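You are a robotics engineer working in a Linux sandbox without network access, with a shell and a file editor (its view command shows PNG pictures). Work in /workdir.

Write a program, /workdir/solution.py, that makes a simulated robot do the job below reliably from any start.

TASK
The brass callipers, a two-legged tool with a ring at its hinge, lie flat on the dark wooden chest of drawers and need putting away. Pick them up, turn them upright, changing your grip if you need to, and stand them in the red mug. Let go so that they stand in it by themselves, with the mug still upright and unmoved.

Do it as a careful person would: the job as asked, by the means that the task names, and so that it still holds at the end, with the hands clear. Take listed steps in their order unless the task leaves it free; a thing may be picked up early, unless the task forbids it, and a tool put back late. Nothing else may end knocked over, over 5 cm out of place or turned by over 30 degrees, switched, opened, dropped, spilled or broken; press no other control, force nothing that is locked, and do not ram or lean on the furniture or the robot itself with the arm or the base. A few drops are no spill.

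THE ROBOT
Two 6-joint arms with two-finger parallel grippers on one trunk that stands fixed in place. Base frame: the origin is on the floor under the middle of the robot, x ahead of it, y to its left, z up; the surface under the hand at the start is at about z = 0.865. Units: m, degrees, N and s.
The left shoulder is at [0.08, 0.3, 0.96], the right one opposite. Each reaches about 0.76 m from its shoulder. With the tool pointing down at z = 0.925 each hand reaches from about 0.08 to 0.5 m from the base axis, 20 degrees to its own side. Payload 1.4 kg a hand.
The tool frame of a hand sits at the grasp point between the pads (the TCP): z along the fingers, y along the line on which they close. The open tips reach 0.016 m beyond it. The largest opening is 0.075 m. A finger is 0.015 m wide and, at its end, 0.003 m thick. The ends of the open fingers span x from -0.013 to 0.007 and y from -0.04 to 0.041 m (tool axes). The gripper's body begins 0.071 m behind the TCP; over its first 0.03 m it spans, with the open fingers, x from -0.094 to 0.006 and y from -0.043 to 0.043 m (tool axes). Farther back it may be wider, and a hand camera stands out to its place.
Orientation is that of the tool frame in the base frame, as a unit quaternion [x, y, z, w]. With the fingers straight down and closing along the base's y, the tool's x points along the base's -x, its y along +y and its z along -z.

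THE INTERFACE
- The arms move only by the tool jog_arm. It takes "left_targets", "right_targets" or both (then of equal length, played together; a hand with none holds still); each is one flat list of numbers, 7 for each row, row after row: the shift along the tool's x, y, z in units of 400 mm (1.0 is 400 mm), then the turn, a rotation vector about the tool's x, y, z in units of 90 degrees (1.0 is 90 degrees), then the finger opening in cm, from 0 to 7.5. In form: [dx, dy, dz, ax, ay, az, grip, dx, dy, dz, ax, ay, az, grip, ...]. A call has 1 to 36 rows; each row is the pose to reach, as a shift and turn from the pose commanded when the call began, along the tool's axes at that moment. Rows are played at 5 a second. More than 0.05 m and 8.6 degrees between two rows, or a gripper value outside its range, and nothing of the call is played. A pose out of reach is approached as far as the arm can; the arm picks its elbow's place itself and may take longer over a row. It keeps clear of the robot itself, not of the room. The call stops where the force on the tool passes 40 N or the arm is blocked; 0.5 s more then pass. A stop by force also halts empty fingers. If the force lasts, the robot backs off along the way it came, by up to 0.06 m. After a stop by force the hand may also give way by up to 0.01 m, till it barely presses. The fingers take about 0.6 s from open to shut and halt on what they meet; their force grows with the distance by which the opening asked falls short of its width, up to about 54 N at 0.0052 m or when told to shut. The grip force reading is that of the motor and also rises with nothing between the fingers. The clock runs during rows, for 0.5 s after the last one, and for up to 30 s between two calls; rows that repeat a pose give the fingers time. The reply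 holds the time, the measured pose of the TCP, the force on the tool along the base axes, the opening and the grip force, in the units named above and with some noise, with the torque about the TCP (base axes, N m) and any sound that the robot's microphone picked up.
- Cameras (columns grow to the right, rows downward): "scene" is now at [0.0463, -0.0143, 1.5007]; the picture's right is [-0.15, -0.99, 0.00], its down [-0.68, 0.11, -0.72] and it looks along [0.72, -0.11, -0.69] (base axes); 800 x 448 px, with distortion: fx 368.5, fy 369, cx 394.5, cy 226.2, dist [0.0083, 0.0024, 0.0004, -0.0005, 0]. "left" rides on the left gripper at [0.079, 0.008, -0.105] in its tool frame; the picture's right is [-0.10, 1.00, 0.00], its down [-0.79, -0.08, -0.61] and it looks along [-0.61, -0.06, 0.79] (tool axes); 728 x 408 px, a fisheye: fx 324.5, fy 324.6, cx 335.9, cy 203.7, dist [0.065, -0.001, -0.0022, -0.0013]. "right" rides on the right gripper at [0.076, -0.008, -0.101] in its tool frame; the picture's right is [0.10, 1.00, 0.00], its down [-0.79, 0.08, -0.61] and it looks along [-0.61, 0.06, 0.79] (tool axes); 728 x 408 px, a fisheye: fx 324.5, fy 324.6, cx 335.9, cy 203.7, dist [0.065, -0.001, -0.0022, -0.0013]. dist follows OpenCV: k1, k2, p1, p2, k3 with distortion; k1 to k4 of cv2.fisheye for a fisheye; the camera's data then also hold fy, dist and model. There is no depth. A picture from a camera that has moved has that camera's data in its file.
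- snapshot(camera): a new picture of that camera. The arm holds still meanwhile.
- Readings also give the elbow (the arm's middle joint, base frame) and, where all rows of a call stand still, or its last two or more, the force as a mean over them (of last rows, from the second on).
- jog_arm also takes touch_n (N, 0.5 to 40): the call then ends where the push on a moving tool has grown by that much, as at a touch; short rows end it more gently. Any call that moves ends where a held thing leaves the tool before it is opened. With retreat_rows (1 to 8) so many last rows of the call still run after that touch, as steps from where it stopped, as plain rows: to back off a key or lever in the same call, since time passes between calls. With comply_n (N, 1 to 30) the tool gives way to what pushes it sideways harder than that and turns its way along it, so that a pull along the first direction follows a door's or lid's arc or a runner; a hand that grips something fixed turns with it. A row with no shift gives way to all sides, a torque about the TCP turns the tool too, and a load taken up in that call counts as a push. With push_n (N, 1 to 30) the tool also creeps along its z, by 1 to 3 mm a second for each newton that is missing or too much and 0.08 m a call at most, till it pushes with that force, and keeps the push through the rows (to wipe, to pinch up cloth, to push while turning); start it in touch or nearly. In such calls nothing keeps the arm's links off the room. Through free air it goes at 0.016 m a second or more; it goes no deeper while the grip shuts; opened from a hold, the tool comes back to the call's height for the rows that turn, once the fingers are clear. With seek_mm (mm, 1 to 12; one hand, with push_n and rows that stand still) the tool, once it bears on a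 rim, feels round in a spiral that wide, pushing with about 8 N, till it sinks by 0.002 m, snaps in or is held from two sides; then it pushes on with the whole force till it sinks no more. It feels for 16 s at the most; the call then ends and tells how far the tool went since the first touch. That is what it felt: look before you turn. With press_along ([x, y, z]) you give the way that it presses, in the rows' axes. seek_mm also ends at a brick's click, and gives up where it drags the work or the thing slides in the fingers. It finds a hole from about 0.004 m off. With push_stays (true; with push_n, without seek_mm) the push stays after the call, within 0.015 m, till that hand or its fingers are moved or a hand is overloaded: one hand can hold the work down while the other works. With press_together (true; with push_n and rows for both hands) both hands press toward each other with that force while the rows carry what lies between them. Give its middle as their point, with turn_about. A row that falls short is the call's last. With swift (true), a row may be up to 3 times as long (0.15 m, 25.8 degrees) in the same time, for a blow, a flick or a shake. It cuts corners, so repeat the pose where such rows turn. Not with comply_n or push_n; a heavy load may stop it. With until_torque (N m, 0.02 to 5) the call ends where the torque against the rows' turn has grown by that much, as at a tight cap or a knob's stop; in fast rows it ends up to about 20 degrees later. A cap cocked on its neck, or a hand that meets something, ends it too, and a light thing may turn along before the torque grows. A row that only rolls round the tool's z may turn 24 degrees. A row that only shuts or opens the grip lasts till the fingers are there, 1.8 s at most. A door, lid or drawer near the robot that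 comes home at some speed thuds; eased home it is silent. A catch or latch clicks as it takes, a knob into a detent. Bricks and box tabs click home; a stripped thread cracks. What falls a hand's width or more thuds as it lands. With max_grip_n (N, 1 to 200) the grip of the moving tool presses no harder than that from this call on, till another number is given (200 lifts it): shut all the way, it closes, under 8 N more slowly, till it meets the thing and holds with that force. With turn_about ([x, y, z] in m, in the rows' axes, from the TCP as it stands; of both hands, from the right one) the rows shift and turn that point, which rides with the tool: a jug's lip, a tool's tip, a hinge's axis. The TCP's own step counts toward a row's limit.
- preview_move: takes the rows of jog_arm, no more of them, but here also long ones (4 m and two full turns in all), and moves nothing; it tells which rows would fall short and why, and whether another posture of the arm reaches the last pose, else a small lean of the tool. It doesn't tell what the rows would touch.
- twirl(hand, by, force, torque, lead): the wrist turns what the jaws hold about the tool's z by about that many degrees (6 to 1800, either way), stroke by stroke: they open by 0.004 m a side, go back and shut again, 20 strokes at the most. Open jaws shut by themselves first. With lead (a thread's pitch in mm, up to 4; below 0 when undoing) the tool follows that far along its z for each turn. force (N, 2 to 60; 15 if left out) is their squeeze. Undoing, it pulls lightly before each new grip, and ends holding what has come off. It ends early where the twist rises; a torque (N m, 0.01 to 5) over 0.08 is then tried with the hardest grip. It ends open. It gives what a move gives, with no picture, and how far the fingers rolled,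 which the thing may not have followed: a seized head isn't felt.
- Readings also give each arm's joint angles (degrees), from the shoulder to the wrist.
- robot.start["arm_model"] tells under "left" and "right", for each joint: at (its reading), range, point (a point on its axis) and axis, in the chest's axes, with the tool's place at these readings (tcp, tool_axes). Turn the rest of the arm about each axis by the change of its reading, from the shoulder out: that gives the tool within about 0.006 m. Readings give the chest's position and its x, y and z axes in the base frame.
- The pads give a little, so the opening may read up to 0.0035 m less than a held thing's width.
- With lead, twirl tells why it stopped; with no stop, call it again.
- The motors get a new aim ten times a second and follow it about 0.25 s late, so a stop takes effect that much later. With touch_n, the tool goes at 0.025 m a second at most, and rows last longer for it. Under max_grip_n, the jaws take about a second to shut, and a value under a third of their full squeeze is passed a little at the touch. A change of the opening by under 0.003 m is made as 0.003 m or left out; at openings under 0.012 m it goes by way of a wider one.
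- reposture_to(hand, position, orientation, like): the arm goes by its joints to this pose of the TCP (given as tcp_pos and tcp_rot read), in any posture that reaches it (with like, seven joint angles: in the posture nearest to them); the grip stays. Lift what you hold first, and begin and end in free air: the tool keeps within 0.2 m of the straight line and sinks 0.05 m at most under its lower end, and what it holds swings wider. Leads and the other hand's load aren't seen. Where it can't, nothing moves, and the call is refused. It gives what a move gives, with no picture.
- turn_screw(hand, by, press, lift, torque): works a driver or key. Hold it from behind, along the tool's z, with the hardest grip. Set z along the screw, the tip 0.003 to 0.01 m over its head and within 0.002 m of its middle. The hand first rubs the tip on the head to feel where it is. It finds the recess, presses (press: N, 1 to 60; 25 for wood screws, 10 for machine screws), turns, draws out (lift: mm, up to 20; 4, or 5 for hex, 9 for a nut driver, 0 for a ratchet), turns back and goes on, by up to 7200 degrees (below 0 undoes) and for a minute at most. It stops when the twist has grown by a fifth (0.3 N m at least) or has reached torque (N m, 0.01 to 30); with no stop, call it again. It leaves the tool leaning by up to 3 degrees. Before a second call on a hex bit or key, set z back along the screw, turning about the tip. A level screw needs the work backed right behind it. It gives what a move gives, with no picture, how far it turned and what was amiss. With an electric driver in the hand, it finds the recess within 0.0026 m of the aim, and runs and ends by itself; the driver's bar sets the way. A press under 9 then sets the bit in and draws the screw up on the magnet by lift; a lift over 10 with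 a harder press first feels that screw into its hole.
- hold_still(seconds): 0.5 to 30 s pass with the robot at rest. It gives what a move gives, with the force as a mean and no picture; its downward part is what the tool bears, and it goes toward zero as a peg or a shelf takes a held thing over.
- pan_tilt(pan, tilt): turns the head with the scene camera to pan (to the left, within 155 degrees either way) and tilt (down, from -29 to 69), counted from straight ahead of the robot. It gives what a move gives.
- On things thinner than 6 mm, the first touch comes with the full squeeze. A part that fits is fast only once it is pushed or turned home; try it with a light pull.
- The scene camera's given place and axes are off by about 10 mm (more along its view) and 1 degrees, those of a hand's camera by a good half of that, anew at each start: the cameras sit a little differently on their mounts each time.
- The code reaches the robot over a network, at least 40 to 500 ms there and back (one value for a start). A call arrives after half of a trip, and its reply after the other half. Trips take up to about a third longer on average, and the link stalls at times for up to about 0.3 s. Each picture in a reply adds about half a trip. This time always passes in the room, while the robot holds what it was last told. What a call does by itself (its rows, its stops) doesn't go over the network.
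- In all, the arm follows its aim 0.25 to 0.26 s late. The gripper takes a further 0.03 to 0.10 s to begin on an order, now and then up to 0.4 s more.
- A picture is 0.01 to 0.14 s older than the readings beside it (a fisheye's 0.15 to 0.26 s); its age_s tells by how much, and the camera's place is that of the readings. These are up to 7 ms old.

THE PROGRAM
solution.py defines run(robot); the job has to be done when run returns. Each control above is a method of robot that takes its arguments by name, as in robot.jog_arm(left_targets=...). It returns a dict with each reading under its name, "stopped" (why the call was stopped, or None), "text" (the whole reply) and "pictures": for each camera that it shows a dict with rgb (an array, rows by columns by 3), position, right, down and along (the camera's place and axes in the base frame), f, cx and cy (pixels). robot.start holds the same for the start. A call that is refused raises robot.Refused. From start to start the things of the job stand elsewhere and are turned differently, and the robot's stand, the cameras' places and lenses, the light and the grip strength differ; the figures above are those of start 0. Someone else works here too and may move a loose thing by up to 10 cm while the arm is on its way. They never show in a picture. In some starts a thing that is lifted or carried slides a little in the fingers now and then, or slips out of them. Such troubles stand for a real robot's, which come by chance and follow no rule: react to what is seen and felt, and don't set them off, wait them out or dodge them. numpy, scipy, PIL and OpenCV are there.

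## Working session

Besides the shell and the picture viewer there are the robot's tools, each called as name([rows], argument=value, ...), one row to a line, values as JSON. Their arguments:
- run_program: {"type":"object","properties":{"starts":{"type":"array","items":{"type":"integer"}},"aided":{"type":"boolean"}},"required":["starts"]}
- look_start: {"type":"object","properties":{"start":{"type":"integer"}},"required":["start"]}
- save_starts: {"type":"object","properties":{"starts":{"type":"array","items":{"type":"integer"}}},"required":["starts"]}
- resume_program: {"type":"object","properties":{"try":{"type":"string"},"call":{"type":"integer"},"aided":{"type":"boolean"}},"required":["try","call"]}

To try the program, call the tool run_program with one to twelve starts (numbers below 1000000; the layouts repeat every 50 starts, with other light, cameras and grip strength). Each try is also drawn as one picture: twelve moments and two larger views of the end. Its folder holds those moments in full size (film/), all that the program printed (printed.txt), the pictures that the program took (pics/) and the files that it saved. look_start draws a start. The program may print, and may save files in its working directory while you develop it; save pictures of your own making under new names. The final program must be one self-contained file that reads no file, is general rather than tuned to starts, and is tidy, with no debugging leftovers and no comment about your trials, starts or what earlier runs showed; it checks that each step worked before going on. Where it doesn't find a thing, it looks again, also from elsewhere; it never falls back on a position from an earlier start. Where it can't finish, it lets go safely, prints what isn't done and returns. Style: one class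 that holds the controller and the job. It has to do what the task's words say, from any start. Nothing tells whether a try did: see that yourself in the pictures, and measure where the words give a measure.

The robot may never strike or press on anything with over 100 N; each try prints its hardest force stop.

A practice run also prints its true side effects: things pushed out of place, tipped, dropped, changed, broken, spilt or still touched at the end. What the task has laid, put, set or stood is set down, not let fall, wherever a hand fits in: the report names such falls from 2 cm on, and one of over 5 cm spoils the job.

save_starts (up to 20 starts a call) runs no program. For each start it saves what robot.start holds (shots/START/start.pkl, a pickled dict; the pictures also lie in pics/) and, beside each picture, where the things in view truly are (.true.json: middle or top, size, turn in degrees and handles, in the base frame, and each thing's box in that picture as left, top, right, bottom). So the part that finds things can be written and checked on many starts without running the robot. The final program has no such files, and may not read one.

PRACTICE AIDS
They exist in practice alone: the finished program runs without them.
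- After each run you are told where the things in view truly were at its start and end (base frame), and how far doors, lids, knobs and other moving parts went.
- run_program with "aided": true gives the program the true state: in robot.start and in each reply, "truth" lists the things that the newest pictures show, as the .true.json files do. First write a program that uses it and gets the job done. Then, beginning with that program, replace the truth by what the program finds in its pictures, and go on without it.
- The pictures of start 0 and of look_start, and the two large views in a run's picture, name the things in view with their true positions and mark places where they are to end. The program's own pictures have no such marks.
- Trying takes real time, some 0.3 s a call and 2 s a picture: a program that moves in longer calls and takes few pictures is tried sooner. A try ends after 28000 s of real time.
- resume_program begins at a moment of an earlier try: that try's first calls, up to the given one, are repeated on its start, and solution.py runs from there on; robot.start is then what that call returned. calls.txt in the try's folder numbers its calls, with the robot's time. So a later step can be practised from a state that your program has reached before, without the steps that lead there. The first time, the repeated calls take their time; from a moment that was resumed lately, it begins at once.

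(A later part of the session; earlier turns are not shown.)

run_program(starts=[4,3,11,7], aided=true)

```text
start 4: the program ran to its end; ended at 839 s after 700 calls; force stops 0; side effects: none; picture: runs/014_start4/film.png
truly, at the start (base frame, m): brass map callipers middle [0.623, -0.02, 0.872], turned -90.0 degrees; red mug top [0.487, 0.204, 0.872], turned -129.0 degrees; magnifying glass middle [0.54, -0.22, 0.874], turned -90.0 degrees; wax tin middle [0.53, -0.42, 0.876], turned -90.0 degrees; mug middle [0.476, 0.19, 0.912], turned -129.0 degrees; plan chest paper drawer middle [0.578, -0.19, 0.754], slid to 0.0 (shut 0.0, open 0.344); duster middle [0.53, -0.55, 0.88]; polishing pad middle [0.68, -0.42, 0.88]; plan chest prints drawer middle [0.578, -0.19, 0.632], slid to 0.0 (shut 0.0, open 0.344); book middle [0.652, 0.403, 0.9], turned -90.0 degrees; book middle [0.656, 0.432, 0.901], turned -90.0 degrees; book middle [0.662, 0.493, 0.911], turned -90.0 degrees; book middle [0.68, 0.463, 0.918], turned -90.0 degrees; wax drawer middle [0.776, -0.3, 1.071], slid to -0.0 (shut 0.0, open 0.104); book middle [0.657, 0.547, 0.893], turned -90.0 degrees; plan chest railways drawer middle [0.578, -0.19, 0.51], slid to 0.0 (shut 0.0, open 0.344)
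truly, at the end (base frame, m): brass map callipers middle [0.486, -0.146, 0.87], turned -25.0 degrees; red mug top [0.487, 0.204, 0.872], turned -129.0 degrees; magnifying glass middle [0.54, -0.22, 0.874], turned -90.0 degrees; plan chest paper drawer middle [0.578, -0.19, 0.754], slid to 0.0 (shut 0.0, open 0.344); mug middle [0.476, 0.19, 0.912], turned -129.0 degrees; plan chest prints drawer middle [0.578, -0.19, 0.632], slid to 0.0 (shut 0.0, open 0.344); wax tin middle [0.53, -0.42, 0.876], turned -90.0 degrees; thread drawer middle [0.776, -0.169, 1.071], slid to 0.0 (shut 0.0, open 0.104); polishing pad middle [0.68, -0.42, 0.88]; pressing felt middle [0.781, 0.098, 0.868], its own corners [[0.678, 0.232, 0.868], [0.674, -0.025, 0.868], [0.876, -0.032, 0.868], [0.881, 0.224, 0.868]], 100% lying open; wax drawer middle [0.776, -0.3, 1.071], slid to -0.0 (shut 0.0, open 0.104); corners drawer middle [0.776, -0.169, 1.162], slid to -0.0 (shut 0.0, open 0.104); book middle [0.652, 0.403, 0.9], turned -90.0 degrees; screws drawer middle [0.776, -0.3, 1.162], slid to 0.0 (shut 0.0, open 0.104); plan chest railways drawer middle [0.578, -0.19, 0.51], slid to 0.0 (shut 0.0, open 0.344); book middle [0.656, 0.432, 0.901], turned -90.0 degrees
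truly, parts that move: plan chest paper drawer slides from 0 (shut) to 344 (open) mm: 0 at the start, 0 to 0 on the way, 0 at the end; plan chest prints drawer slides from 0 (shut) to 344 (open) mm: 0 at the start, 0 to 0 on the way, 0 at the end; wax drawer slides from 0 (shut) to 104 (open) mm: -0 at the start, -0 to -0 on the way, -0 at the end; plan chest railways drawer slides from 0 (shut) to 344 (open) mm: 0 at the start, 0 to 0 on the way, 0 at the end; thread drawer slides from 0 (shut) to 104 (open) mm: 0 at the start, 0 to 0 on the way, 0 at the end; cord drawer slides from 0 (shut) to 104 (open) mm: -0 at the start, -0 to -0 on the way, -0 at the end; screws drawer slides from 0 (shut) to 104 (open) mm: 0 at the start, 0 to 0 on the way, 0 at the end; corners drawer slides from 0 (shut) to 104 (open) mm: -0 at the start, -0 to -0 on the way, -0 at the end
Setback: the tips could not be brought over the mug
Setback: the tips could not be brought over the mug
Setback: the tips could not be brought over the mug
Setback: the tips could not be brought over the mug
Setback: the tips could not be brought over the mug
Setback: stopped in row 5 (right hand): the held thing left the tool; the commanded pose is now the measured one
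Setback: stopped in row 5 (right hand): the held thing left the tool; the commanded pose is now the measured one
Setback: the tips could not be brought over the mug
Not done: the callipers do not stand in the mug.

start 3: the program ran to its end; ended at 145 s after 112 calls; force stops 0; side effects: none; picture: runs/014_start3/film.png
truly, at the start (base frame, m): brass map callipers middle [0.623, -0.12, 0.872], turned -90.0 degrees; red mug top [0.564, 0.09, 0.872], turned -103.0 degrees; magnifying glass middle [0.54, -0.32, 0.874], turned -90.0 degrees; plan chest paper drawer middle [0.578, -0.29, 0.754], slid to 0.0 (shut 0.0, open 0.344); book middle [0.652, 0.303, 0.9], turned -90.0 degrees; wax tin middle [0.53, -0.52, 0.876], turned -90.0 degrees; book middle [0.656, 0.332, 0.901], turned -90.0 degrees; mug middle [0.56, 0.073, 0.912], turned -103.0 degrees; book middle [0.662, 0.393, 0.911], turned -90.0 degrees; book middle [0.68, 0.363, 0.918], turned -90.0 degrees; book middle [0.657, 0.447, 0.893], turned -90.0 degrees; book middle [0.685, 0.419, 0.914], turned -90.0 degrees; plan chest prints drawer middle [0.578, -0.29, 0.632], slid to 0.0 (shut 0.0, open 0.344); book middle [0.66, 0.473, 0.891], turned -90.0 degrees; book middle [0.663, 0.507, 0.901], turned -90.0 degrees; book middle [0.675, 0.491, 0.911], turned -90.0 degrees
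truly, at the end (base frame, m): brass map callipers middle [0.588, 0.102, 0.956], turned -63.0 degrees; red mug top [0.564, 0.09, 0.872], turned -103.0 degrees; magnifying glass middle [0.54, -0.32, 0.874], turned -90.0 degrees; wax tin middle [0.53, -0.52, 0.876], turned -90.0 degrees; plan chest paper drawer middle [0.578, -0.29, 0.754], slid to 0.0 (shut 0.0, open 0.344); book middle [0.652, 0.303, 0.9], turned -90.0 degrees; book middle [0.656, 0.332, 0.901], turned -90.0 degrees; duster middle [0.53, -0.65, 0.88]; book middle [0.662, 0.393, 0.911], turned -90.0 degrees; mug middle [0.56, 0.072, 0.912], turned -103.0 degrees; book middle [0.657, 0.447, 0.893], turned -90.0 degrees; book middle [0.68, 0.363, 0.918], turned -90.0 degrees; book middle [0.66, 0.473, 0.891], turned -90.0 degrees; book middle [0.685, 0.419, 0.914], turned -90.0 degrees; book middle [0.663, 0.507, 0.901], turned -90.0 degrees
truly, parts that move: plan chest paper drawer slides from 0 (shut) to 344 (open) mm: 0 at the start, 0 to 0 on the way, 0 at the end; plan chest prints drawer slides from 0 (shut) to 344 (open) mm: 0 at the start, 0 to 0 on the way, 0 at the end; plan chest railways drawer slides from 0 (shut) to 344 (open) mm: 0 at the start, 0 to 0 on the way, 0 at the end; thread drawer slides from 0 (shut) to 104 (open) mm: 0 at the start, 0 to 0 on the way, 0 at the end; wax drawer slides from 0 (shut) to 104 (open) mm: -0 at the start, -0 to -0 on the way, -0 at the end; corners drawer slides from 0 (shut) to 104 (open) mm: -0 at the start, -0 to -0 on the way, -0 at the end; chalk drawer slides from 0 (shut) to 104 (open) mm: -0 at the start, -0 to -0 on the way, -0 at the end; screws drawer slides from 0 (shut) to 104 (open) mm: 0 at the start, 0 to 0 on the way, 0 at the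 end
Setback: the callipers have been moved
The callipers stand in the mug.

start 11: the program ran to its end; ended at 174 s after 120 calls; force stops 0; side effects: none; picture: runs/014_start11/film.png
truly, at the start (base frame, m): brass map callipers middle [0.623, -0.07, 0.872], turned -90.0 degrees; red mug top [0.544, 0.142, 0.872], turned 46.0 degrees; magnifying glass middle [0.54, -0.27, 0.874], turned -90.0 degrees; mug middle [0.557, 0.155, 0.912], turned 46.0 degrees; wax tin middle [0.53, -0.47, 0.876], turned -90.0 degrees; plan chest paper drawer middle [0.578, -0.24, 0.754], slid to 0.0 (shut 0.0, open 0.344); book middle [0.652, 0.353, 0.9], turned -90.0 degrees; book middle [0.656, 0.382, 0.901], turned -90.0 degrees; book middle [0.662, 0.443, 0.911], turned -90.0 degrees; book middle [0.68, 0.413, 0.918], turned -90.0 degrees; plan chest prints drawer middle [0.578, -0.24, 0.632], slid to 0.0 (shut 0.0, open 0.344); book middle [0.657, 0.497, 0.893], turned -90.0 degrees; duster middle [0.53, -0.6, 0.88]; polishing pad middle [0.68, -0.47, 0.88]; book middle [0.685, 0.469, 0.914], turned -90.0 degrees; book middle [0.66, 0.523, 0.891], turned -90.0 degrees
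truly, at the end (base frame, m): brass map callipers middle [0.549, 0.168, 0.956], turned -11.0 degrees; red mug top [0.544, 0.142, 0.872], turned 46.0 degrees; magnifying glass middle [0.54, -0.27, 0.874], turned -90.0 degrees; wax tin middle [0.53, -0.47, 0.876], turned -90.0 degrees; mug middle [0.557, 0.155, 0.912], turned 46.0 degrees; duster middle [0.53, -0.6, 0.88]; book middle [0.652, 0.353, 0.9], turned -90.0 degrees; book middle [0.656, 0.382, 0.901], turned -90.0 degrees; plan chest paper drawer middle [0.578, -0.24, 0.754], slid to 0.0 (shut 0.0, open 0.344); book middle [0.662, 0.443, 0.911], turned -90.0 degrees; book middle [0.68, 0.413, 0.918], turned -90.0 degrees; book middle [0.657, 0.497, 0.893], turned -90.0 degrees; book middle [0.66, 0.523, 0.891], turned -90.0 degrees
truly, parts that move: plan chest paper drawer slides from 0 (shut) to 344 (open) mm: 0 at the start, 0 to 0 on the way, 0 at the end; plan chest prints drawer slides from 0 (shut) to 344 (open) mm: 0 at the start, 0 to 0 on the way, 0 at the end; plan chest railways drawer slides from 0 (shut) to 344 (open) mm: 0 at the start, 0 to 0 on the way, 0 at the end; wax drawer slides from 0 (shut) to 104 (open) mm: -0 at the start, -0 to -0 on the way, -0 at the end; thread drawer slides from 0 (shut) to 104 (open) mm: 0 at the start, 0 to 0 on the way, 0 at the end; corners drawer slides from 0 (shut) to 104 (open) mm: -0 at the start, -0 to -0 on the way, -0 at the end; chalk drawer slides from 0 (shut) to 104 (open) mm: -0 at the start, -0 to -0 on the way, -0 at the end; screws drawer slides from 0 (shut) to 104 (open) mm: 0 at the start, 0 to 0 on the way, 0 at the end
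Setback: the callipers are not where they were seen
The callipers stand in the mug.

start 7: the program ran to its end; ended at 290 s after 166 calls; force stops 0; side effects: red mug broken; map callipers is still touched; picture: runs/014_start7/film.png
truly, at the start (base frame, m): brass map callipers middle [0.573, -0.02, 0.872], turned -90.0 degrees; red mug top [0.53, 0.099, 0.872], turned -7.0 degrees; magnifying glass middle [0.49, -0.22, 0.874], turned -90.0 degrees; wax tin middle [0.48, -0.42, 0.876], turned -90.0 degrees; plan chest paper drawer middle [0.528, -0.19, 0.754], slid to 0.0 (shut 0.0, open 0.344); duster middle [0.48, -0.55, 0.88]; polishing pad middle [0.63, -0.42, 0.88]; mug middle [0.548, 0.097, 0.912], turned -7.0 degrees; plan chest prints drawer middle [0.528, -0.19, 0.632], slid to 0.0 (shut 0.0, open 0.344); book middle [0.602, 0.403, 0.9], turned -90.0 degrees; book middle [0.606, 0.432, 0.901], turned -90.0 degrees; book middle [0.612, 0.493, 0.911], turned -90.0 degrees; book middle [0.63, 0.463, 0.918], turned -90.0 degrees; wax drawer middle [0.726, -0.3, 1.071], slid to -0.0 (shut 0.0, open 0.104); book middle [0.607, 0.547, 0.893], turned -90.0 degrees; book middle [0.635, 0.519, 0.914], turned -90.0 degrees
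truly, at the end (base frame, m): brass map callipers middle [0.218, -0.511, 0.963], turned -86.0 degrees; duster middle [0.48, -0.55, 0.88]; wax tin middle [0.48, -0.42, 0.876], turned -90.0 degrees; reminder card middle [0.4, -0.77, 0.861], turned 180.0 degrees; book middle [0.612, 0.493, 0.911], turned -90.0 degrees; book middle [0.606, 0.432, 0.901], turned -90.0 degrees; book middle [0.607, 0.547, 0.893], turned -90.0 degrees; book middle [0.602, 0.403, 0.9], turned -90.0 degrees; book middle [0.61, 0.573, 0.891], turned -90.0 degrees; magnifying glass middle [0.49, -0.22, 0.874], turned -90.0 degrees; book middle [0.63, 0.463, 0.918], turned -90.0 degrees; safe zero key middle [0.265, -0.892, 0.952], slid to -0.0 (shut 0.0, open 0.003); safe seven key middle [0.3, -0.892, 0.988], slid to -0.0 (shut 0.0, open 0.003); book middle [0.613, 0.607, 0.901], turned -90.0 degrees; safe clear key middle [0.3, -0.892, 0.952], slid to -0.0 (shut 0.0, open 0.003); book middle [0.608, 0.634, 0.904], turned -90.0 degrees
truly, parts that move: plan chest paper drawer slides from 0 (shut) to 344 (open) mm: 0 at the start, 0 to 0 on the way, 0 at the end; plan chest prints drawer slides from 0 (shut) to 344 (open) mm: 0 at the start, 0 to 0 on the way, 0 at the end; wax drawer slides from 0 (shut) to 104 (open) mm: -0 at the start, -0 to -0 on the way, -0 at the end; cord drawer slides from 0 (shut) to 104 (open) mm: -0 at the start, -0 to -0 on the way, -0 at the end; thread drawer slides from 0 (shut) to 104 (open) mm: 0 at the start, 0 to 0 on the way, 0 at the end; corners drawer slides from 0 (shut) to 104 (open) mm: -0 at the start, -0 to -0 on the way, -0 at the end; screws drawer slides from 0 (shut) to 104 (open) mm: 0 at the start, 0 to 0 on the way, 0 at the end; chalk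 drawer slides from 0 (shut) to 104 (open) mm: -0 at the start, -0 to -0 on the way, -0 at the end
Setback: the callipers are not where they were seen
Setback: the callipers are not where they were seen
Setback: nothing was met on the way down
Setback: the mug or the callipers are not to be seen
Setback: the mug or the callipers are not to be seen
Setback: the mug or the callipers are not to be seen
Setback: the mug or the callipers are not to be seen
Not done: the callipers do not stand in the mug.
```

```bash
cd /workdir; grep -vE "^mug|^edge|^follow" runs/014_start7/log.txt | awk '/^posts/{p=1} p' | head -75 | cut -c1-150
```

```text
posts 55 100 (55, 60, 65, 70, 75, 80, 85, 90, 95, 100, 105, 110)
#93 snap right [0.515, 0.123, 1.109] y-6 t9 [0.53, 0.099]
gripped [1.8, -0.2, 1.4]mm [2.2, 0.5, 0.3] 0.487
#94 snap scene [0.515, 0.123, 1.109] y-6 t9 [0.53, 0.099]
held scene [-1.3, 9.7, 4.9]mm [3.2, -6.4, -0.7] 0.837
#95 t206 l at 383 141 1083.7 lag -4 2 -2 r0.5 g74.9 
#96 snap left [0.515, 0.123, 1.109] y-6 t9 [0.53, 0.099]
held left [3.9, 2.4, 4.7]mm [0.8, -7.1, -1.2] 0.749
#97 t209 l at 411 44 1045.9 lag -4 12 6 r4.2 g74.9 ['left hand out of reach, approached as far as the arm can: row 7 (row 7: the arm would meet the ot
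TROUBLE the left arm fell short
#98 t210 r at 531 115 1125.5 lag 52 208 213 r110.8 g20.7 ['right hand out of reach, approached as far as the arm can: row 1 (row 1: the arm would meet
#99 t211 r at 531 114 1104.1 lag -0 -1 -1 r0.7 g20.7 
#100 t212 r at 530 115 1100.3 lag -1 -1 -1 r0.7 g20.7 
#101 t213 r at 530 115 1096.1 lag -1 -1 -1 r0.7 g20.7 
#102 t214 r at 530 115 1094.6 lag -1 -0 1 r0.6 g20.7 
#103 t215 r at 530 115 1091.1 lag -1 -0 2 r0.4 g20.7 
#104 t216 r at 530 115 1087.9 lag -1 -1 2 r0.4 g20.7 
#105 t217 r at 529 115 1085.6 lag -2 -1 4 r0.3 g20.7 
#106 t218 r at 528 115 1083.4 lag -3 -0 6 r0.1 g20.7 
#107 t219 r at 529 114 1080.2 lag -2 -1 7 r0.1 g20.7 
#108 t220 r at 529 115 1077.5 lag -3 -1 8 r0.2 g20.7 
#109 t222 r at 529 114 1075.2 lag -2 -1 10 r0.3 g20.7 
#110 t223 r at 529 115 1071.4 lag -2 -1 10 r0.4 g20.7 
#111 t224 r at 529 114 1068.4 lag -2 -1 11 r0.4 g20.7 
SETBACK nothing was met on the way down
#112 t227 l at 254 359 992.4 lag 4 -0 2 r1.5 g74.9 
#113 t230 r at 249 -358 992.3 lag -1 2 2 r1.4 g20.7 ['heard: crash']
#114 snap scene [0.225, -0.364, 0.966] y-86 t58 None
#115 t232 l at 249 438 988.6 lag -0 -2 -1 r0.6 g74.9 
#116 t233 r at 244 -436 988.0 lag -6 4 -2 r0.7 g20.7 
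#117 pan_tilt {'pan': 20, 'tilt': 48}
#118 snap scene [0.217, -0.447, 0.962] y-86 t60 None
standing 0.133 (248, 30, -30, -0.010)
#119 pan_tilt {'pan': -25, 'tilt': 60}
#120 snap scene [0.217, -0.447, 0.962] y-86 t60 None
#121 t239 l at 250 497 988.4 lag 1 -2 -2 r0.7 g74.9 
#122 t240 r at 245 -497 987.5 lag -5 3 -2 r0.8 g20.7 
#123 pan_tilt {'pan': 0, 'tilt': 42}
#124 snap scene [0.218, -0.511, 0.962] y-86 t60 None
SETBACK the mug or the callipers are not to be seen
#125 t244 l at 253 358 990.3 lag 4 -1 0 r0.4 g74.9 
#126 t245 r at 251 -358 991.4 lag 1 2 1 r1.2 g20.7 
#127 pan_tilt {'pan': 0, 'tilt': 55}
#128 snap scene [0.226, -0.365, 0.965] y-86 t59 None
#129 t248 l at 248 437 988.0 lag -1 -3 -2 r0.5 g74.9 
#130 t249 r at 244 -436 988.2 lag -6 4 -2 r0.5 g20.7 
#131 pan_tilt {'pan': 20, 'tilt': 48}
#132 snap scene [0.218, -0.447, 0.963] y-86 t60 None
standing 0.142 (248, 30, 0, -0.010)
#133 pan_tilt {'pan': -25, 'tilt': 60}
#134 snap scene [0.219, -0.447, 0.963] y-86 t60 None
#135 t255 l at 251 497 989.6 lag 2 -3 -0 r0.7 g74.9 
#136 t256 r at 246 -495 989.0 lag -4 4 -1 r0.5 g20.7 
#137 pan_tilt {'pan': 0, 'tilt': 42}
#138 snap scene [0.218, -0.509, 0.963] y-86 t60 None
standing 0.140 (232, 12, 90, 0.020)
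SETBACK the mug or the callipers are not to be seen
#139 t260 l at 254 359 990.5 lag 4 -1 1 r0.5 g74.9 
#140 t262 r at 251 -359 990.8 lag 1 1 1 r1.2 g20.7 
#141 pan_tilt {'pan': 0, 'tilt': 55}
#142 snap scene [0.226, -0.365, 0.965] y-86 t59 None
#143 t264 l at 249 437 988.9 lag -0 -3 -1 r0.5 g74.9 
#144 t266 r at 244 -436 987.6 lag -5 4 -2 r0.5 g20.7 
#145 pan_tilt {'pan': 20, 'tilt': 48}
#146 snap scene [0.218, -0.447, 0.962] y-86 t60 None
standing 0.121 (240, 24, 90, -0.010)
#147 pan_tilt {'pan': -25, 'tilt': 60}
#148 snap scene [0.218, -0.447, 0.962] y-86 t60 None
#149 t272 l at 251 497 989.9 lag 1 -2 -0 r0.7 g74.9 
#150 t272 r at 246 -497 988.3 lag -4 3 -2 r0.5 g20.7 
#151 pan_tilt {'pan': 0, 'tilt': 42}
#152 snap scene [0.218, -0.51, 0.962] y-86 t60 None
SETBACK the mug or the callipers are not to be seen
#153 t276 l at 252 358 989.3 lag 3 -1 -1 r0.2 g74.9 
#154 t277 r at 250 -360 991.1 lag 1 -0 1 r1.3 g20.7 
```

View /workdir/runs/014_start7/film.png

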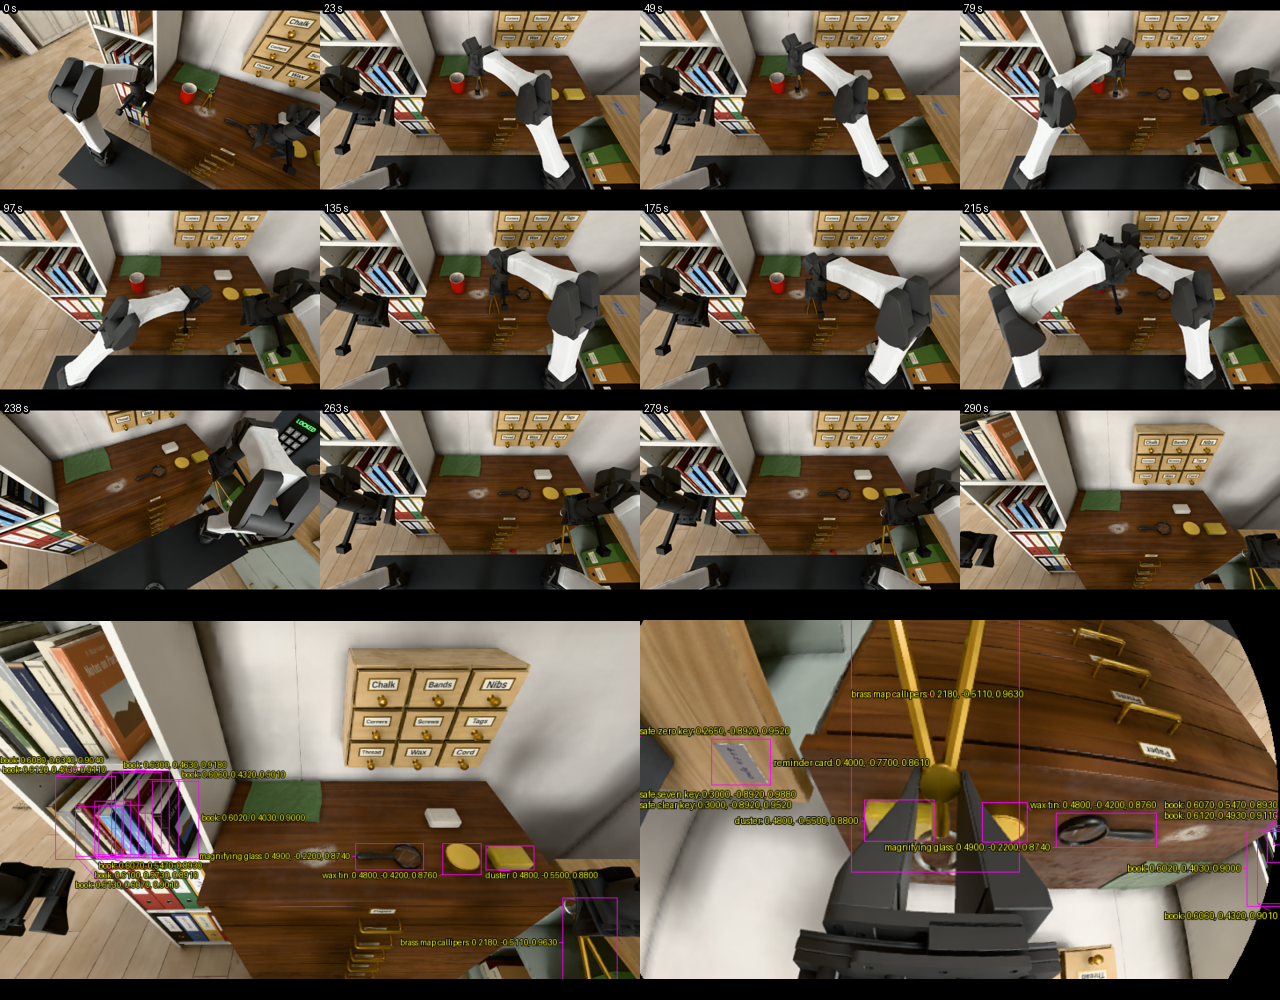

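```bash
cd /workdir; cat dev/src/a_head.py
```

```text
"""Stand the brass callipers, ring up, in the red mug.

The callipers are carried by their hinge, taken from above so that the legs hang down once the
hand is level.  Where the hinge is beyond such a grip they are first drawn nearer by the legs.
Things are found by fitting their outlines to the pictures.
"""
from collections import namedtuple
from itertools import product

import cv2
import numpy as np
from scipy import ndimage
from scipy.spatial.transform import Rotation

TOP = 0.865                       # height of the chest's top
UP = np.array([0.0, 0.0, 1.0])
SIDE = {'left': 1, 'right': -1}
OTHER = {'left': 'right', 'right': 'left'}
SHOULDER = {hand: np.array([0.06, 0.3 * side, 0.96]) for hand, side in SIDE.items()}
HAND_EYE = np.array([0.079, 0.0, -0.105])     # a hand's camera in its tool frame
HEAD_EYE = np.array([0.05, 0.0, 1.5])         # about where the scene camera is


# ------------------------------------------------------------------------------------ geometry

def turn(axis, degrees):
    """Rotation matrices about one base axis, for a number or an array of angles."""
    angle = np.radians(np.asarray(degrees, float))
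    vector = angle.reshape(-1, 1) * np.eye(3)['xyz'.index(axis)]
    return Rotation.from_rotvec(vector).as_matrix().reshape(angle.shape + (3, 3))


def orient(yaw, tilt):
    """Tool axes with the fingers tilted from straight down toward the heading yaw."""
    return turn('z', yaw) @ turn('y', -np.asarray(tilt, float)) @ np.diag([-1.0, 1.0, -1.0])


def rotation(vector):
    return Rotation.from_rotvec(vector, degrees=True).as_matrix()


def rotation_vector(matrix):
    return Rotation.from_matrix(matrix).as_rotvec(degrees=True)


def carry(points, pos, rot):
    """Points of a body in the base frame, for one pose of it or for an array of poses."""
    return np.asarray(points) @ np.swapaxes(rot, -1, -2) + np.asarray(pos)[..., None, :]


def unit(vector):
    return vector / np.linalg.norm(vector, axis=-1, keepdims=True)


def heading(vector):
    return np.degrees(np.arctan2(vector[..., 1], vector[..., 0]))


def wrap(degrees):
    return (degrees + 180) % 360 - 180


def circle(centre, radius, axis, count=32):
    angle = np.linspace(0, 2 * np.pi, count, endpoint=False)[:, None]
    first, second = np.roll(np.eye(3), -'xyz'.index(axis), 0)[1:]
    return np.asarray(centre) + radius * (np.cos(angle) * first + np.sin(angle) * second)


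def joint_margin(hand, pos, rot):
    """Degrees that the tightest joint has left at these tool poses; negative out of reach."""
    wrist = pos + rot @ [-0.044, 0, -0.1665] - SHOULDER[hand]
    x, y, z = np.moveaxis(turn('z', -heading(wrist)) @ rot, -1, 0)
    pitch = np.arctan2(z[..., 0], z[..., 2]) % (2 * np.pi)
    out = np.hypot(wrist[..., 0], wrist[..., 1]) - 0.02 - 0.074 * np.sin(pitch)
    rise = wrist[..., 2] - 0.074 * np.cos(pitch)
    upper, lower = 0.264, 0.2523
    cosine = (out ** 2 + rise ** 2 - upper ** 2 - lower ** 2) / (2 * upper * lower)
    bend = np.arccos(np.clip(cosine, -1, 1))
    shoulder = np.arctan2(out, rise) - np.arctan2(lower * np.sin(bend), upper + lower * cosine)
    nod = np.degrees(pitch - shoulder - bend) - 13.76
    across = np.stack([np.cos(pitch), 0 * pitch, -np.sin(pitch)], -1)
    roll = np.degrees(np.arctan2((y * across).sum(-1), (x * across).sum(-1)))
    swing = np.degrees(np.arcsin(np.clip(z[..., 1], -1, 1)))
    return np.min([np.degrees(bend) - 10, 155 - np.degrees(bend), 88 - abs(nod),
                   80 - abs(swing), 118 - abs(roll)], 0)


# -------------------------------------------------------------------------------------- shapes
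# A shape is a list of convex parts, each given by points.  The callipers' frame sits in the
# hinge, x toward the ring and z across their flat; the mug's sits under its middle.

LEG_LENGTH = 0.1295
HINGE_RADIUS = 0.0112
LEG = [(-0.004, 0.0048, 0.0036), (-0.0965, 0.0213, 0.0036), (-LEG_LENGTH, 0.0248, 0.0018)]
CALLIPERS = [np.vstack([circle([x, side * y, 0], r, 'x', 12) for x, y, r in LEG[i:i + 2]])
             for side in (1, -1) for i in (0, 1)]
CALLIPERS += [np.vstack([circle([0, 0, z], HINGE_RADIUS, 'z') for z in (0.003, 0.004)]),
              np.vstack([circle([x, 0, 0], 0.0043, 'x', 12) for x in (0.005, 0.0325)])]
TIPS = np.array([-LEG_LENGTH, 0, 0])
BALANCE = np.array([-0.035, 0, 0])
CALLIPERS_BALLS = np.array([(x, side * y, 0, r) for side in (1, -1) for x, y, r in (
    (0.043, 0, 0.016), (0.02, 0, 0.006), (0, 0, 0.011), (-0.03, 0.009, 0.004),
    (-0.06, 0.015, 0.004), (-0.095, 0.021, 0.004), (-LEG_LENGTH, 0.025, 0.002))])
LYING_HEIGHT = TOP + 0.005

MUG_RADIUS, MUG_HEIGHT, MUG_DEPTH = 0.039, 0.095, 0.088
MUG_RIM = [circle([0, 0, MUG_HEIGHT], MUG_RADIUS, 'z', 48)]
MUG_WALL = [np.vstack([circle([0, 0, 0], MUG_RADIUS - 0.004, 'z', 48),
                       circle([0, 0, 0.005], MUG_RADIUS, 'z', 48), MUG_RIM[0]])]


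def finger_ends(gap):
    """The last 30 mm of both fingers, in the tool frame."""
    sections = [(0.016, 0.003, 0.004, 0.0026), (0.0145, -0.0054, 0.0066, 0.0026),
                (0.006, -0.0138, 0.0066, 0.004), (-0.016, -0.0285, 0.0066, 0.0086)]
    return [np.array([[x, side * (gap / 2 + y), z] for z, back, front, thick in sections
                      for x in (back, front) for y in (0, thick)]) for side in (1, -1)]


def hand_balls(gap):
    """Balls (x, y, z, radius) that cover a hand and its camera; the fingertips come first."""
    fingers = [(x, side * (gap / 2 + y), z, r) for x, y, z, r in (
        (0, 0.002, 0.009, 0.007), (-0.008, 0.004, -0.014, 0.015), (-0.016, 0.006, -0.048, 0.024))
        for side in (1, -1)]
    body = [(-0.02, 0.03, -0.085, 0.026), (-0.02, -0.03, -0.085, 0.026), (-0.044, 0, -0.11, 0.05),
            (-0.044, 0, -0.17, 0.05), (0.04, 0, -0.115, 0.015), (0.087, 0, -0.113, 0.022)]
    return np.array(fingers + body)


# -------------------------------------------------------------------------------------- vision

def view_of(picture):
    """A picture with its camera as arrays."""
    axes = np.array([picture['right'], picture['down'], picture['along']], float).T
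    left, _, right = np.linalg.svd(axes)
    return {'rgb': picture['rgb'].astype(np.float32), 'rot': left @ right,
            'pos': np.array(picture['position'], float),
            'focal': np.array([picture['f'], picture.get('fy', picture['f'])]),
            'centre': np.array([picture['cx'], picture['cy']]),
            'dist': list(picture.get('dist', [])) + [0.0] * 5,
            'fisheye': picture.get('model') == 'fisheye'}


def project(view, points):
    x, y, z = np.moveaxis((points - view['pos']) @ view['rot'], -1, 0)
    k = view['dist']
    if view['fisheye']:
        radius = np.hypot(x, y) + 1e-12
        angle = np.arctan2(radius, z)
        gain = angle * np.polyval([k[3], k[2], k[1], k[0], 1], np.minimum(angle, 1.4) ** 2) / radius
        u, v = x * gain, y * gain
    else:
        x, y = x / np.maximum(z, 1e-3), y / np.maximum(z, 1e-3)
        square = x * x + y * y
        gain = np.polyval([k[4], k[1], k[0], 1], np.minimum(square, 3))
        u = x * gain + 2 * k[2] * x * y + k[3] * (square + 2 * x * x)
        v = y * gain + 2 * k[3] * x * y + k[2] * (square + 2 * y * y)
    return np.stack([u, v], -1) * view['focal'] + view['centre']


def sample(image, pixels, outside=0.0):
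    if image.ndim == 3:
        return np.stack([sample(plane, pixels, outside) for plane in np.moveaxis(image, -1, 0)], -1)
    return ndimage.map_coordinates(image, [pixels[..., 1], pixels[..., 0]], order=1, cval=outside)


def plane_grid(xs, ys, z):
    x, y = np.meshgrid(xs, ys, indexing='ij')
    return np.stack([x, y, np.full_like(x, z)], -1)


def wood_colour(view):
    """The middle colour of the brown that the camera sees on the work top, or None."""
    grid = plane_grid(np.arange(0.40, 0.70, 0.005), np.arange(-0.40, 0.25, 0.005), TOP)
    colours = sample(view['rgb'], project(view, grid)).reshape(-1, 3)
    r, g, b = colours.T
    brown = (r - b > 0.4 * r + 5) & (g - b > 0.15 * (r - b)) & (g - b < 0.63 * (r - b))
    return np.median(colours[brown], 0) if brown.sum() > 300 else None


def colour_maps(view, wood):
    """How much each pixel looks like brass, red or white glaze, a finger or clutter, 0 to 1."""
    r, g, b = np.moveaxis(cv2.GaussianBlur(view['rgb'], (0, 0), 0.6), -1, 0)
    yellow = g - b - (r - b) * (wood[1] - wood[2]) / (wood[0] - wood[2])
    brass = np.minimum(yellow, 2 * (r - g)) / (r + g + 60) / 0.09
    red = np.minimum(-yellow / (r + 40) / 0.2, (r - g) / (r + 20) / 0.5)
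    white = (np.minimum(g, b) - wood[2]) / (1.5 * wood[0])
    tint = (np.maximum(r, g) - b) / (wood[0] - wood[2])
    finger = np.minimum(1.15 - tint / 0.8, 1.7 - g / wood[0])
    clutter = np.maximum(np.minimum(1.5 - tint / 0.5, 2 - g / wood[1]),
                         abs(yellow) / (r + g + 60) / 0.12)
    maps = {'brass': brass, 'red': red, 'white': white, 'finger': finger, 'clutter': clutter}
    return {name: np.clip(image, 0, 1).astype(np.float32) for name, image in maps.items()}


def silhouette(view, parts, pos, rot, spacing=3.0):
    """Points round a shape as the camera sees it, and their outward normals in the picture."""
    eye = (view['pos'] - pos) @ rot
    middle = np.vstack(parts).mean(0) - eye
    ahead = unit(middle)
    right = unit(np.cross(ahead, [0.31, 0.52, 0.79]))
    frame = np.stack([right, np.cross(ahead, right), ahead], -1)

    def flatten(points):
        local = (points - eye) @ frame
        return (local[:, :2] / local[:, 2:] * view['focal'][0]).astype(np.float32)

    hulls = [part[cv2.convexHull(flatten(part), returnPoints=False)[:, 0]] for part in parts]
    flats = [flatten(hull) for hull in hulls]
    points, tangents = [], []
    for hull, flat in zip(hulls, flats):
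        edges = np.roll(hull, -1, 0) - hull
        ends = np.r_[0, np.cumsum(np.linalg.norm(np.roll(flat, -1, 0) - flat, axis=1))]
        where = np.interp(np.arange(0.5, ends[-1], spacing), ends, np.arange(len(ends)))
        index = where.astype(int) % len(hull)
        along = hull[index] + edges[index] * (where % 1)[:, None]
        keep = [all(cv2.pointPolygonTest(other, p.tolist(), True) < 0.3 for other in flats
                    if other is not flat) for p in flatten(along)]
        points.append(along[keep])
        tangents.append(unit(edges[index][keep]))
    points, tangents = np.vstack(points), np.vstack(tangents)
    step = unit(project(view, carry(points + 1e-4 * tangents, pos, rot))
                - project(view, carry(points, pos, rot)))
    return points, np.stack([step[:, 1], -step[:, 0]], -1)


def fit_outline(view, layers, pos, rot, spread, reaches):
    """Move a shape till its outline lies on the edges of the pictures that go with it.

    layers holds (image, parts) pairs, spread the expected error of the given pose (three
    shifts, three turns, base axes) and reaches how many pixels to search in each round.
    Gives the pose and, for each layer, the share of the outline that found its edge.
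    """
    spread = np.asarray(spread, float)

    def place(x):
        return pos + x[:3] * spread[:3], rotation(x[3:6] * spread[3:]) @ rot

    x = np.zeros(7)               # the pose's change, then how far blur moves all edges out
    for reach in reaches:
        offsets = np.arange(-reach - 1, reach + 1.1, 0.25)
        rows, misses, strengths = [], [], []
        for image, parts in layers:
            points, normals = silhouette(view, parts, *place(x))
            pixels = project(view, carry(points, *place(x)))
            lines = pixels[:, None] + normals[:, None] * offsets[:, None]
            profile = sample(image, lines, np.nan)
            drop = np.nan_to_num(profile[:, :-8] - profile[:, 8:])
            drop = ndimage.gaussian_filter1d(drop, 1.5, axis=1)
            best = np.argmax(drop * np.exp(-0.5 * (offsets[4:-4] / reach) ** 2), 1)
            misses.append(offsets[4:-4][best] - 0.5 * x[6])
            strengths.append(np.clip((drop.max(1) - 0.08) / 0.15, 0, 1))
            moved = [project(view, carry(points, *place(x + 0.01 * e))) for e in np.eye(7)[:6]]
            rows.append(np.c_[((moved - pixels) * normals).sum(-1).T * 100, np.full(len(best), 0.5)])
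        slope, miss, strength = np.vstack(rows), np.hstack(misses), np.hstack(strengths)
        step = np.zeros(7)
        for scale in np.linspace(reach, max(0.7, reach / 4), 5):
            weight = strength / (1 + ((miss - slope @ step) / scale) ** 2) ** 2 / 2
            step = np.linalg.solve(slope.T * weight @ slope + np.eye(7), slope.T * weight @ miss - x)
        x += step
    shares = [np.mean(s * (abs(m - r @ step) < 1.5)) for r, m, s in zip(rows, misses, strengths)]
    return *place(x), shares


def search_callipers(view, brass, xs, ys, yaws, step=0.002):
    """The best match of callipers lying with the hinge within xs and ys: score, place, heading."""
    pad = 0.15
    grid = plane_grid(np.arange(xs[0] - pad, xs[1] + pad, step),
                      np.arange(ys[0] - pad, ys[1] + pad, step), LYING_HEIGHT)
    flat = cv2.GaussianBlur(sample(brass, project(view, grid)), (0, 0), 1.0)
    border = int(pad / step)
    hinges = np.argwhere(cv2.blur(flat, (5, 5))[border:-border, border:-border] > 0.25) + border
    along = np.linspace(-0.045, -0.122, 12)
    spine = np.interp(-along, [-x for x, _, _ in LEG], [y for _, y, _ in LEG])
    lines = [np.c_[along, spine], np.c_[along, -spine]]
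    lines.append(np.c_[np.linspace(-0.008, 0.025, 12), np.zeros(12)])
    flanks = np.array([0.011, 0.011, 0.018])[:, None, None] * [0, 1]
    probes = np.array([lines, lines + flanks, lines - flanks])
    best = (0.0, None, None)
    for yaw in yaws if len(hinges) else []:
        shifts = np.rint(probes @ turn('z', yaw)[:2, :2].T / step).astype(int)
        cells = hinges[:, None, None, None] + shifts
        values = flat[cells[..., 0], cells[..., 1]]
        ridge = (values[:, 0] - values[:, 1:].max(1)).mean(-1)
        score = (ridge.min(-1) + ridge.mean(-1)) / 2
        if score.max() > best[0]:
            best = (score.max(), grid[tuple(hinges[score.argmax()])], yaw)
    return best


def search_mug(view, maps, xs, ys):
    """The best match of the mug standing within xs and ys: score and place."""
    places = plane_grid(np.arange(*xs, 0.006), np.arange(*ys, 0.006), TOP).reshape(-1, 3)
    facing = turn('z', heading(view['pos'] - places))
    ring = circle([0, 0, 0], 1, 'z', 16)
    near = ring[ring[:, 0] > 0.3] * MUG_RADIUS
    wall = np.vstack([near + z * UP for z in (0.015, 0.045, 0.075)])
    beside = [[0, side * (MUG_RADIUS + 0.012), z] for side in (1, -1) for z in (0.02, 0.05, 0.08)]
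    mouth = ring * (MUG_RADIUS - 0.006) + MUG_HEIGHT * UP

    def mean(name, points):
        return sample(maps[name], project(view, carry(points, places, facing))).mean(-1)

    score = (mean('red', wall) - mean('red', beside) - mean('red', mouth)
             + np.minimum(mean('white', mouth), 0.5)) / 1.5
    return score.max(), places[score.argmax()]


def handle_headings(view, red, mug):
    """The headings in which the mug's handle may point: where it is seen, or else hidden."""
    headings = np.arange(0, 360, 10)
    bow = [[r, 0, z] for r, z in ((0.056, 0.081), (0.066, 0.073), (0.071, 0.058), (0.068, 0.042),
                                  (0.058, 0.028))]
    pixels = project(view, carry(bow, mug, turn('z', headings)))
    body = cv2.convexHull(project(view, MUG_WALL[0] + mug).astype(np.float32))
    open_to_view = np.array([[cv2.pointPolygonTest(body, p.tolist(), True) < -2 for p in row]
                             for row in pixels])
    seen = sample(ndimage.maximum_filter(red, 3), pixels)
    score = ((np.minimum(seen, 0.6) - 0.3) * open_to_view).sum(1)
    return headings[score > score.max() - 0.65]


def front_edge(view):
    """Where the top ends toward the robot: a glint with the top drawer's dark gap below it."""
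    xs = np.arange(0.22, 0.52, 0.001)
    scores = []
    for slope in np.arange(-0.048, 0.05, 0.006):
        grid = plane_grid(xs, np.arange(-0.2, 0.16, 0.004), TOP)
        grid[..., 0] += slope * grid[..., 1]
        light = np.log(sample(view['rgb'], project(view, grid), np.nan).sum(-1) + 10)
        ridge = np.nan_to_num(light[3:-3] - (light[:-6] + light[6:]) / 2)
        line = np.clip(ridge, -0.15, 0.15).mean(1)
        scores.append(line[14:] - ndimage.minimum_filter1d(line, 7)[:-14])
    score = max(scores, key=np.max)
    return xs[17:-3][score > 0.85 * score.max()].max() - 0.005


def shelf_corner(view, white, edge):
    """The near corner of the pale shelf that rises from the top's left end."""
    ys = np.arange(0.0, 0.5, 0.002)
    pale = sample(white, project(view, plane_grid(edge + np.arange(0.2, 0.42, 0.01), ys, TOP)), 1)
    stretch = ndimage.minimum_filter1d(np.median(pale, 0), 15, origin=-7)[:-15]
    return np.array([edge + 0.13, ys[np.argmax(stretch > 0.7 * stretch.max())] - 0.01])


def finger_offset(view, image, pos, rot, gap):
    """How far from their read place the camera shows its own fingers, or None."""
    parts = finger_ends(gap)
    points, normals = silhouette(view, parts, pos, rot, 5)
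    across, ahead = np.arange(-0.018, 0.0181, 0.002), np.arange(-0.024, 0.0241, 0.006)
    shifts = np.stack(np.meshgrid(across, across, ahead), -1).reshape(-1, 3) @ view['rot'].T
    pixels = project(view, carry(points, pos + shifts, rot))
    score = (sample(image, pixels - 3 * normals) - sample(image, pixels + 3 * normals)).mean(1)
    found, _, (share,) = fit_outline(view, [(image, parts)], pos + shifts[score.argmax()], rot,
                                     [0.01] * 3 + [0.5] * 3, (6, 4, 2))
    return found - pos if share > 0.45 else None


def match_callipers(view, brass, pos, rot, shown=LEG_LENGTH):
    """How well callipers in each of these poses match, from the ring to this far down the legs."""
    down = np.linspace(0.012, shown - 0.003, 14)
    spine = np.interp(down, [-x for x, _, _ in LEG], [y for _, y, _ in LEG])
    probes = np.vstack([np.c_[-down, spine], np.c_[-down, -spine], [[0.015, 0], [0.025, 0]]])
    points = carry(np.c_[probes, np.zeros(len(probes))], pos, rot)
    axis = rot[..., None, :, 0]
    aside = unit(np.cross(axis, points - view['pos'])) * 0.011

    def seen(where):
        return sample(brass, project(view, where))

    score = (seen(points) - (seen(points + aside) + seen(points - aside)) / 2).mean(-1)
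    if shown < LEG_LENGTH:
        return score
    ends = points[..., [13, 27], :]
    return score + 0.2 * (seen(ends) - seen(ends - 0.007 * axis)).mean(-1)


def find_held(view, brass, tips, axes):
    """The tips' place, the axes and the share of outline found, for callipers that hang about so."""
    span = np.arange(-0.03, 0.0301, 0.002)
    aside = unit(np.cross(tips - view['pos'], UP))
    shifts = (span[:, None, None] * aside + span[9:-9:2, None] * UP).reshape(-1, 3)
    turns = np.array([axes @ turn('y', pitch) @ turn('z', roll)
                      for pitch, roll in product((-6, -3, 0, 3, 6), repeat=2)])
    rot = np.repeat(turns, len(shifts), 0)
    pos = tips + np.tile(shifts, (len(turns), 1)) - rot @ TIPS
    best = match_callipers(view, brass, pos, rot).argmax()
    pos, rot, (share,) = fit_outline(view, [(brass, CALLIPERS)], pos[best], rot[best],
                                     [0.003] * 3 + [2] * 3, (4, 3, 2, 2))
    return pos + rot @ TIPS, rot, share


def find_gripped(view, brass, hinge, axes):
    """The hinge's place, the axes and the share of outline found, from the holding hand's camera.

    The hinge stays between the fingertips, so its distance from the camera is kept.
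    """
    hinge, axes = (hinge - view['pos']) @ view['rot'], view['rot'].T @ axes
    local = {**view, 'pos': np.zeros(3), 'rot': np.eye(3)}
    pitch, roll, down = (a.ravel() for a in np.meshgrid(
        np.arange(-44, 45, 4), np.arange(-24, 25, 3), np.arange(-0.021, 0.0091, 0.002)))
    pos, rot = hinge + down[:, None] * [0, 1, 0], axes @ turn('z', roll) @ turn('y', pitch)
    best = match_callipers(local, brass, pos, rot, 0.06).argmax()
    pos, rot, (share,) = fit_outline(local, [(brass, CALLIPERS)], pos[best], rot[best],
                                     [0.002, 0.002, 0.0001, 3, 0.5, 3], (12, 9, 6, 4, 2))
    return view['pos'] + view['rot'] @ pos, view['rot'] @ rot, share
```

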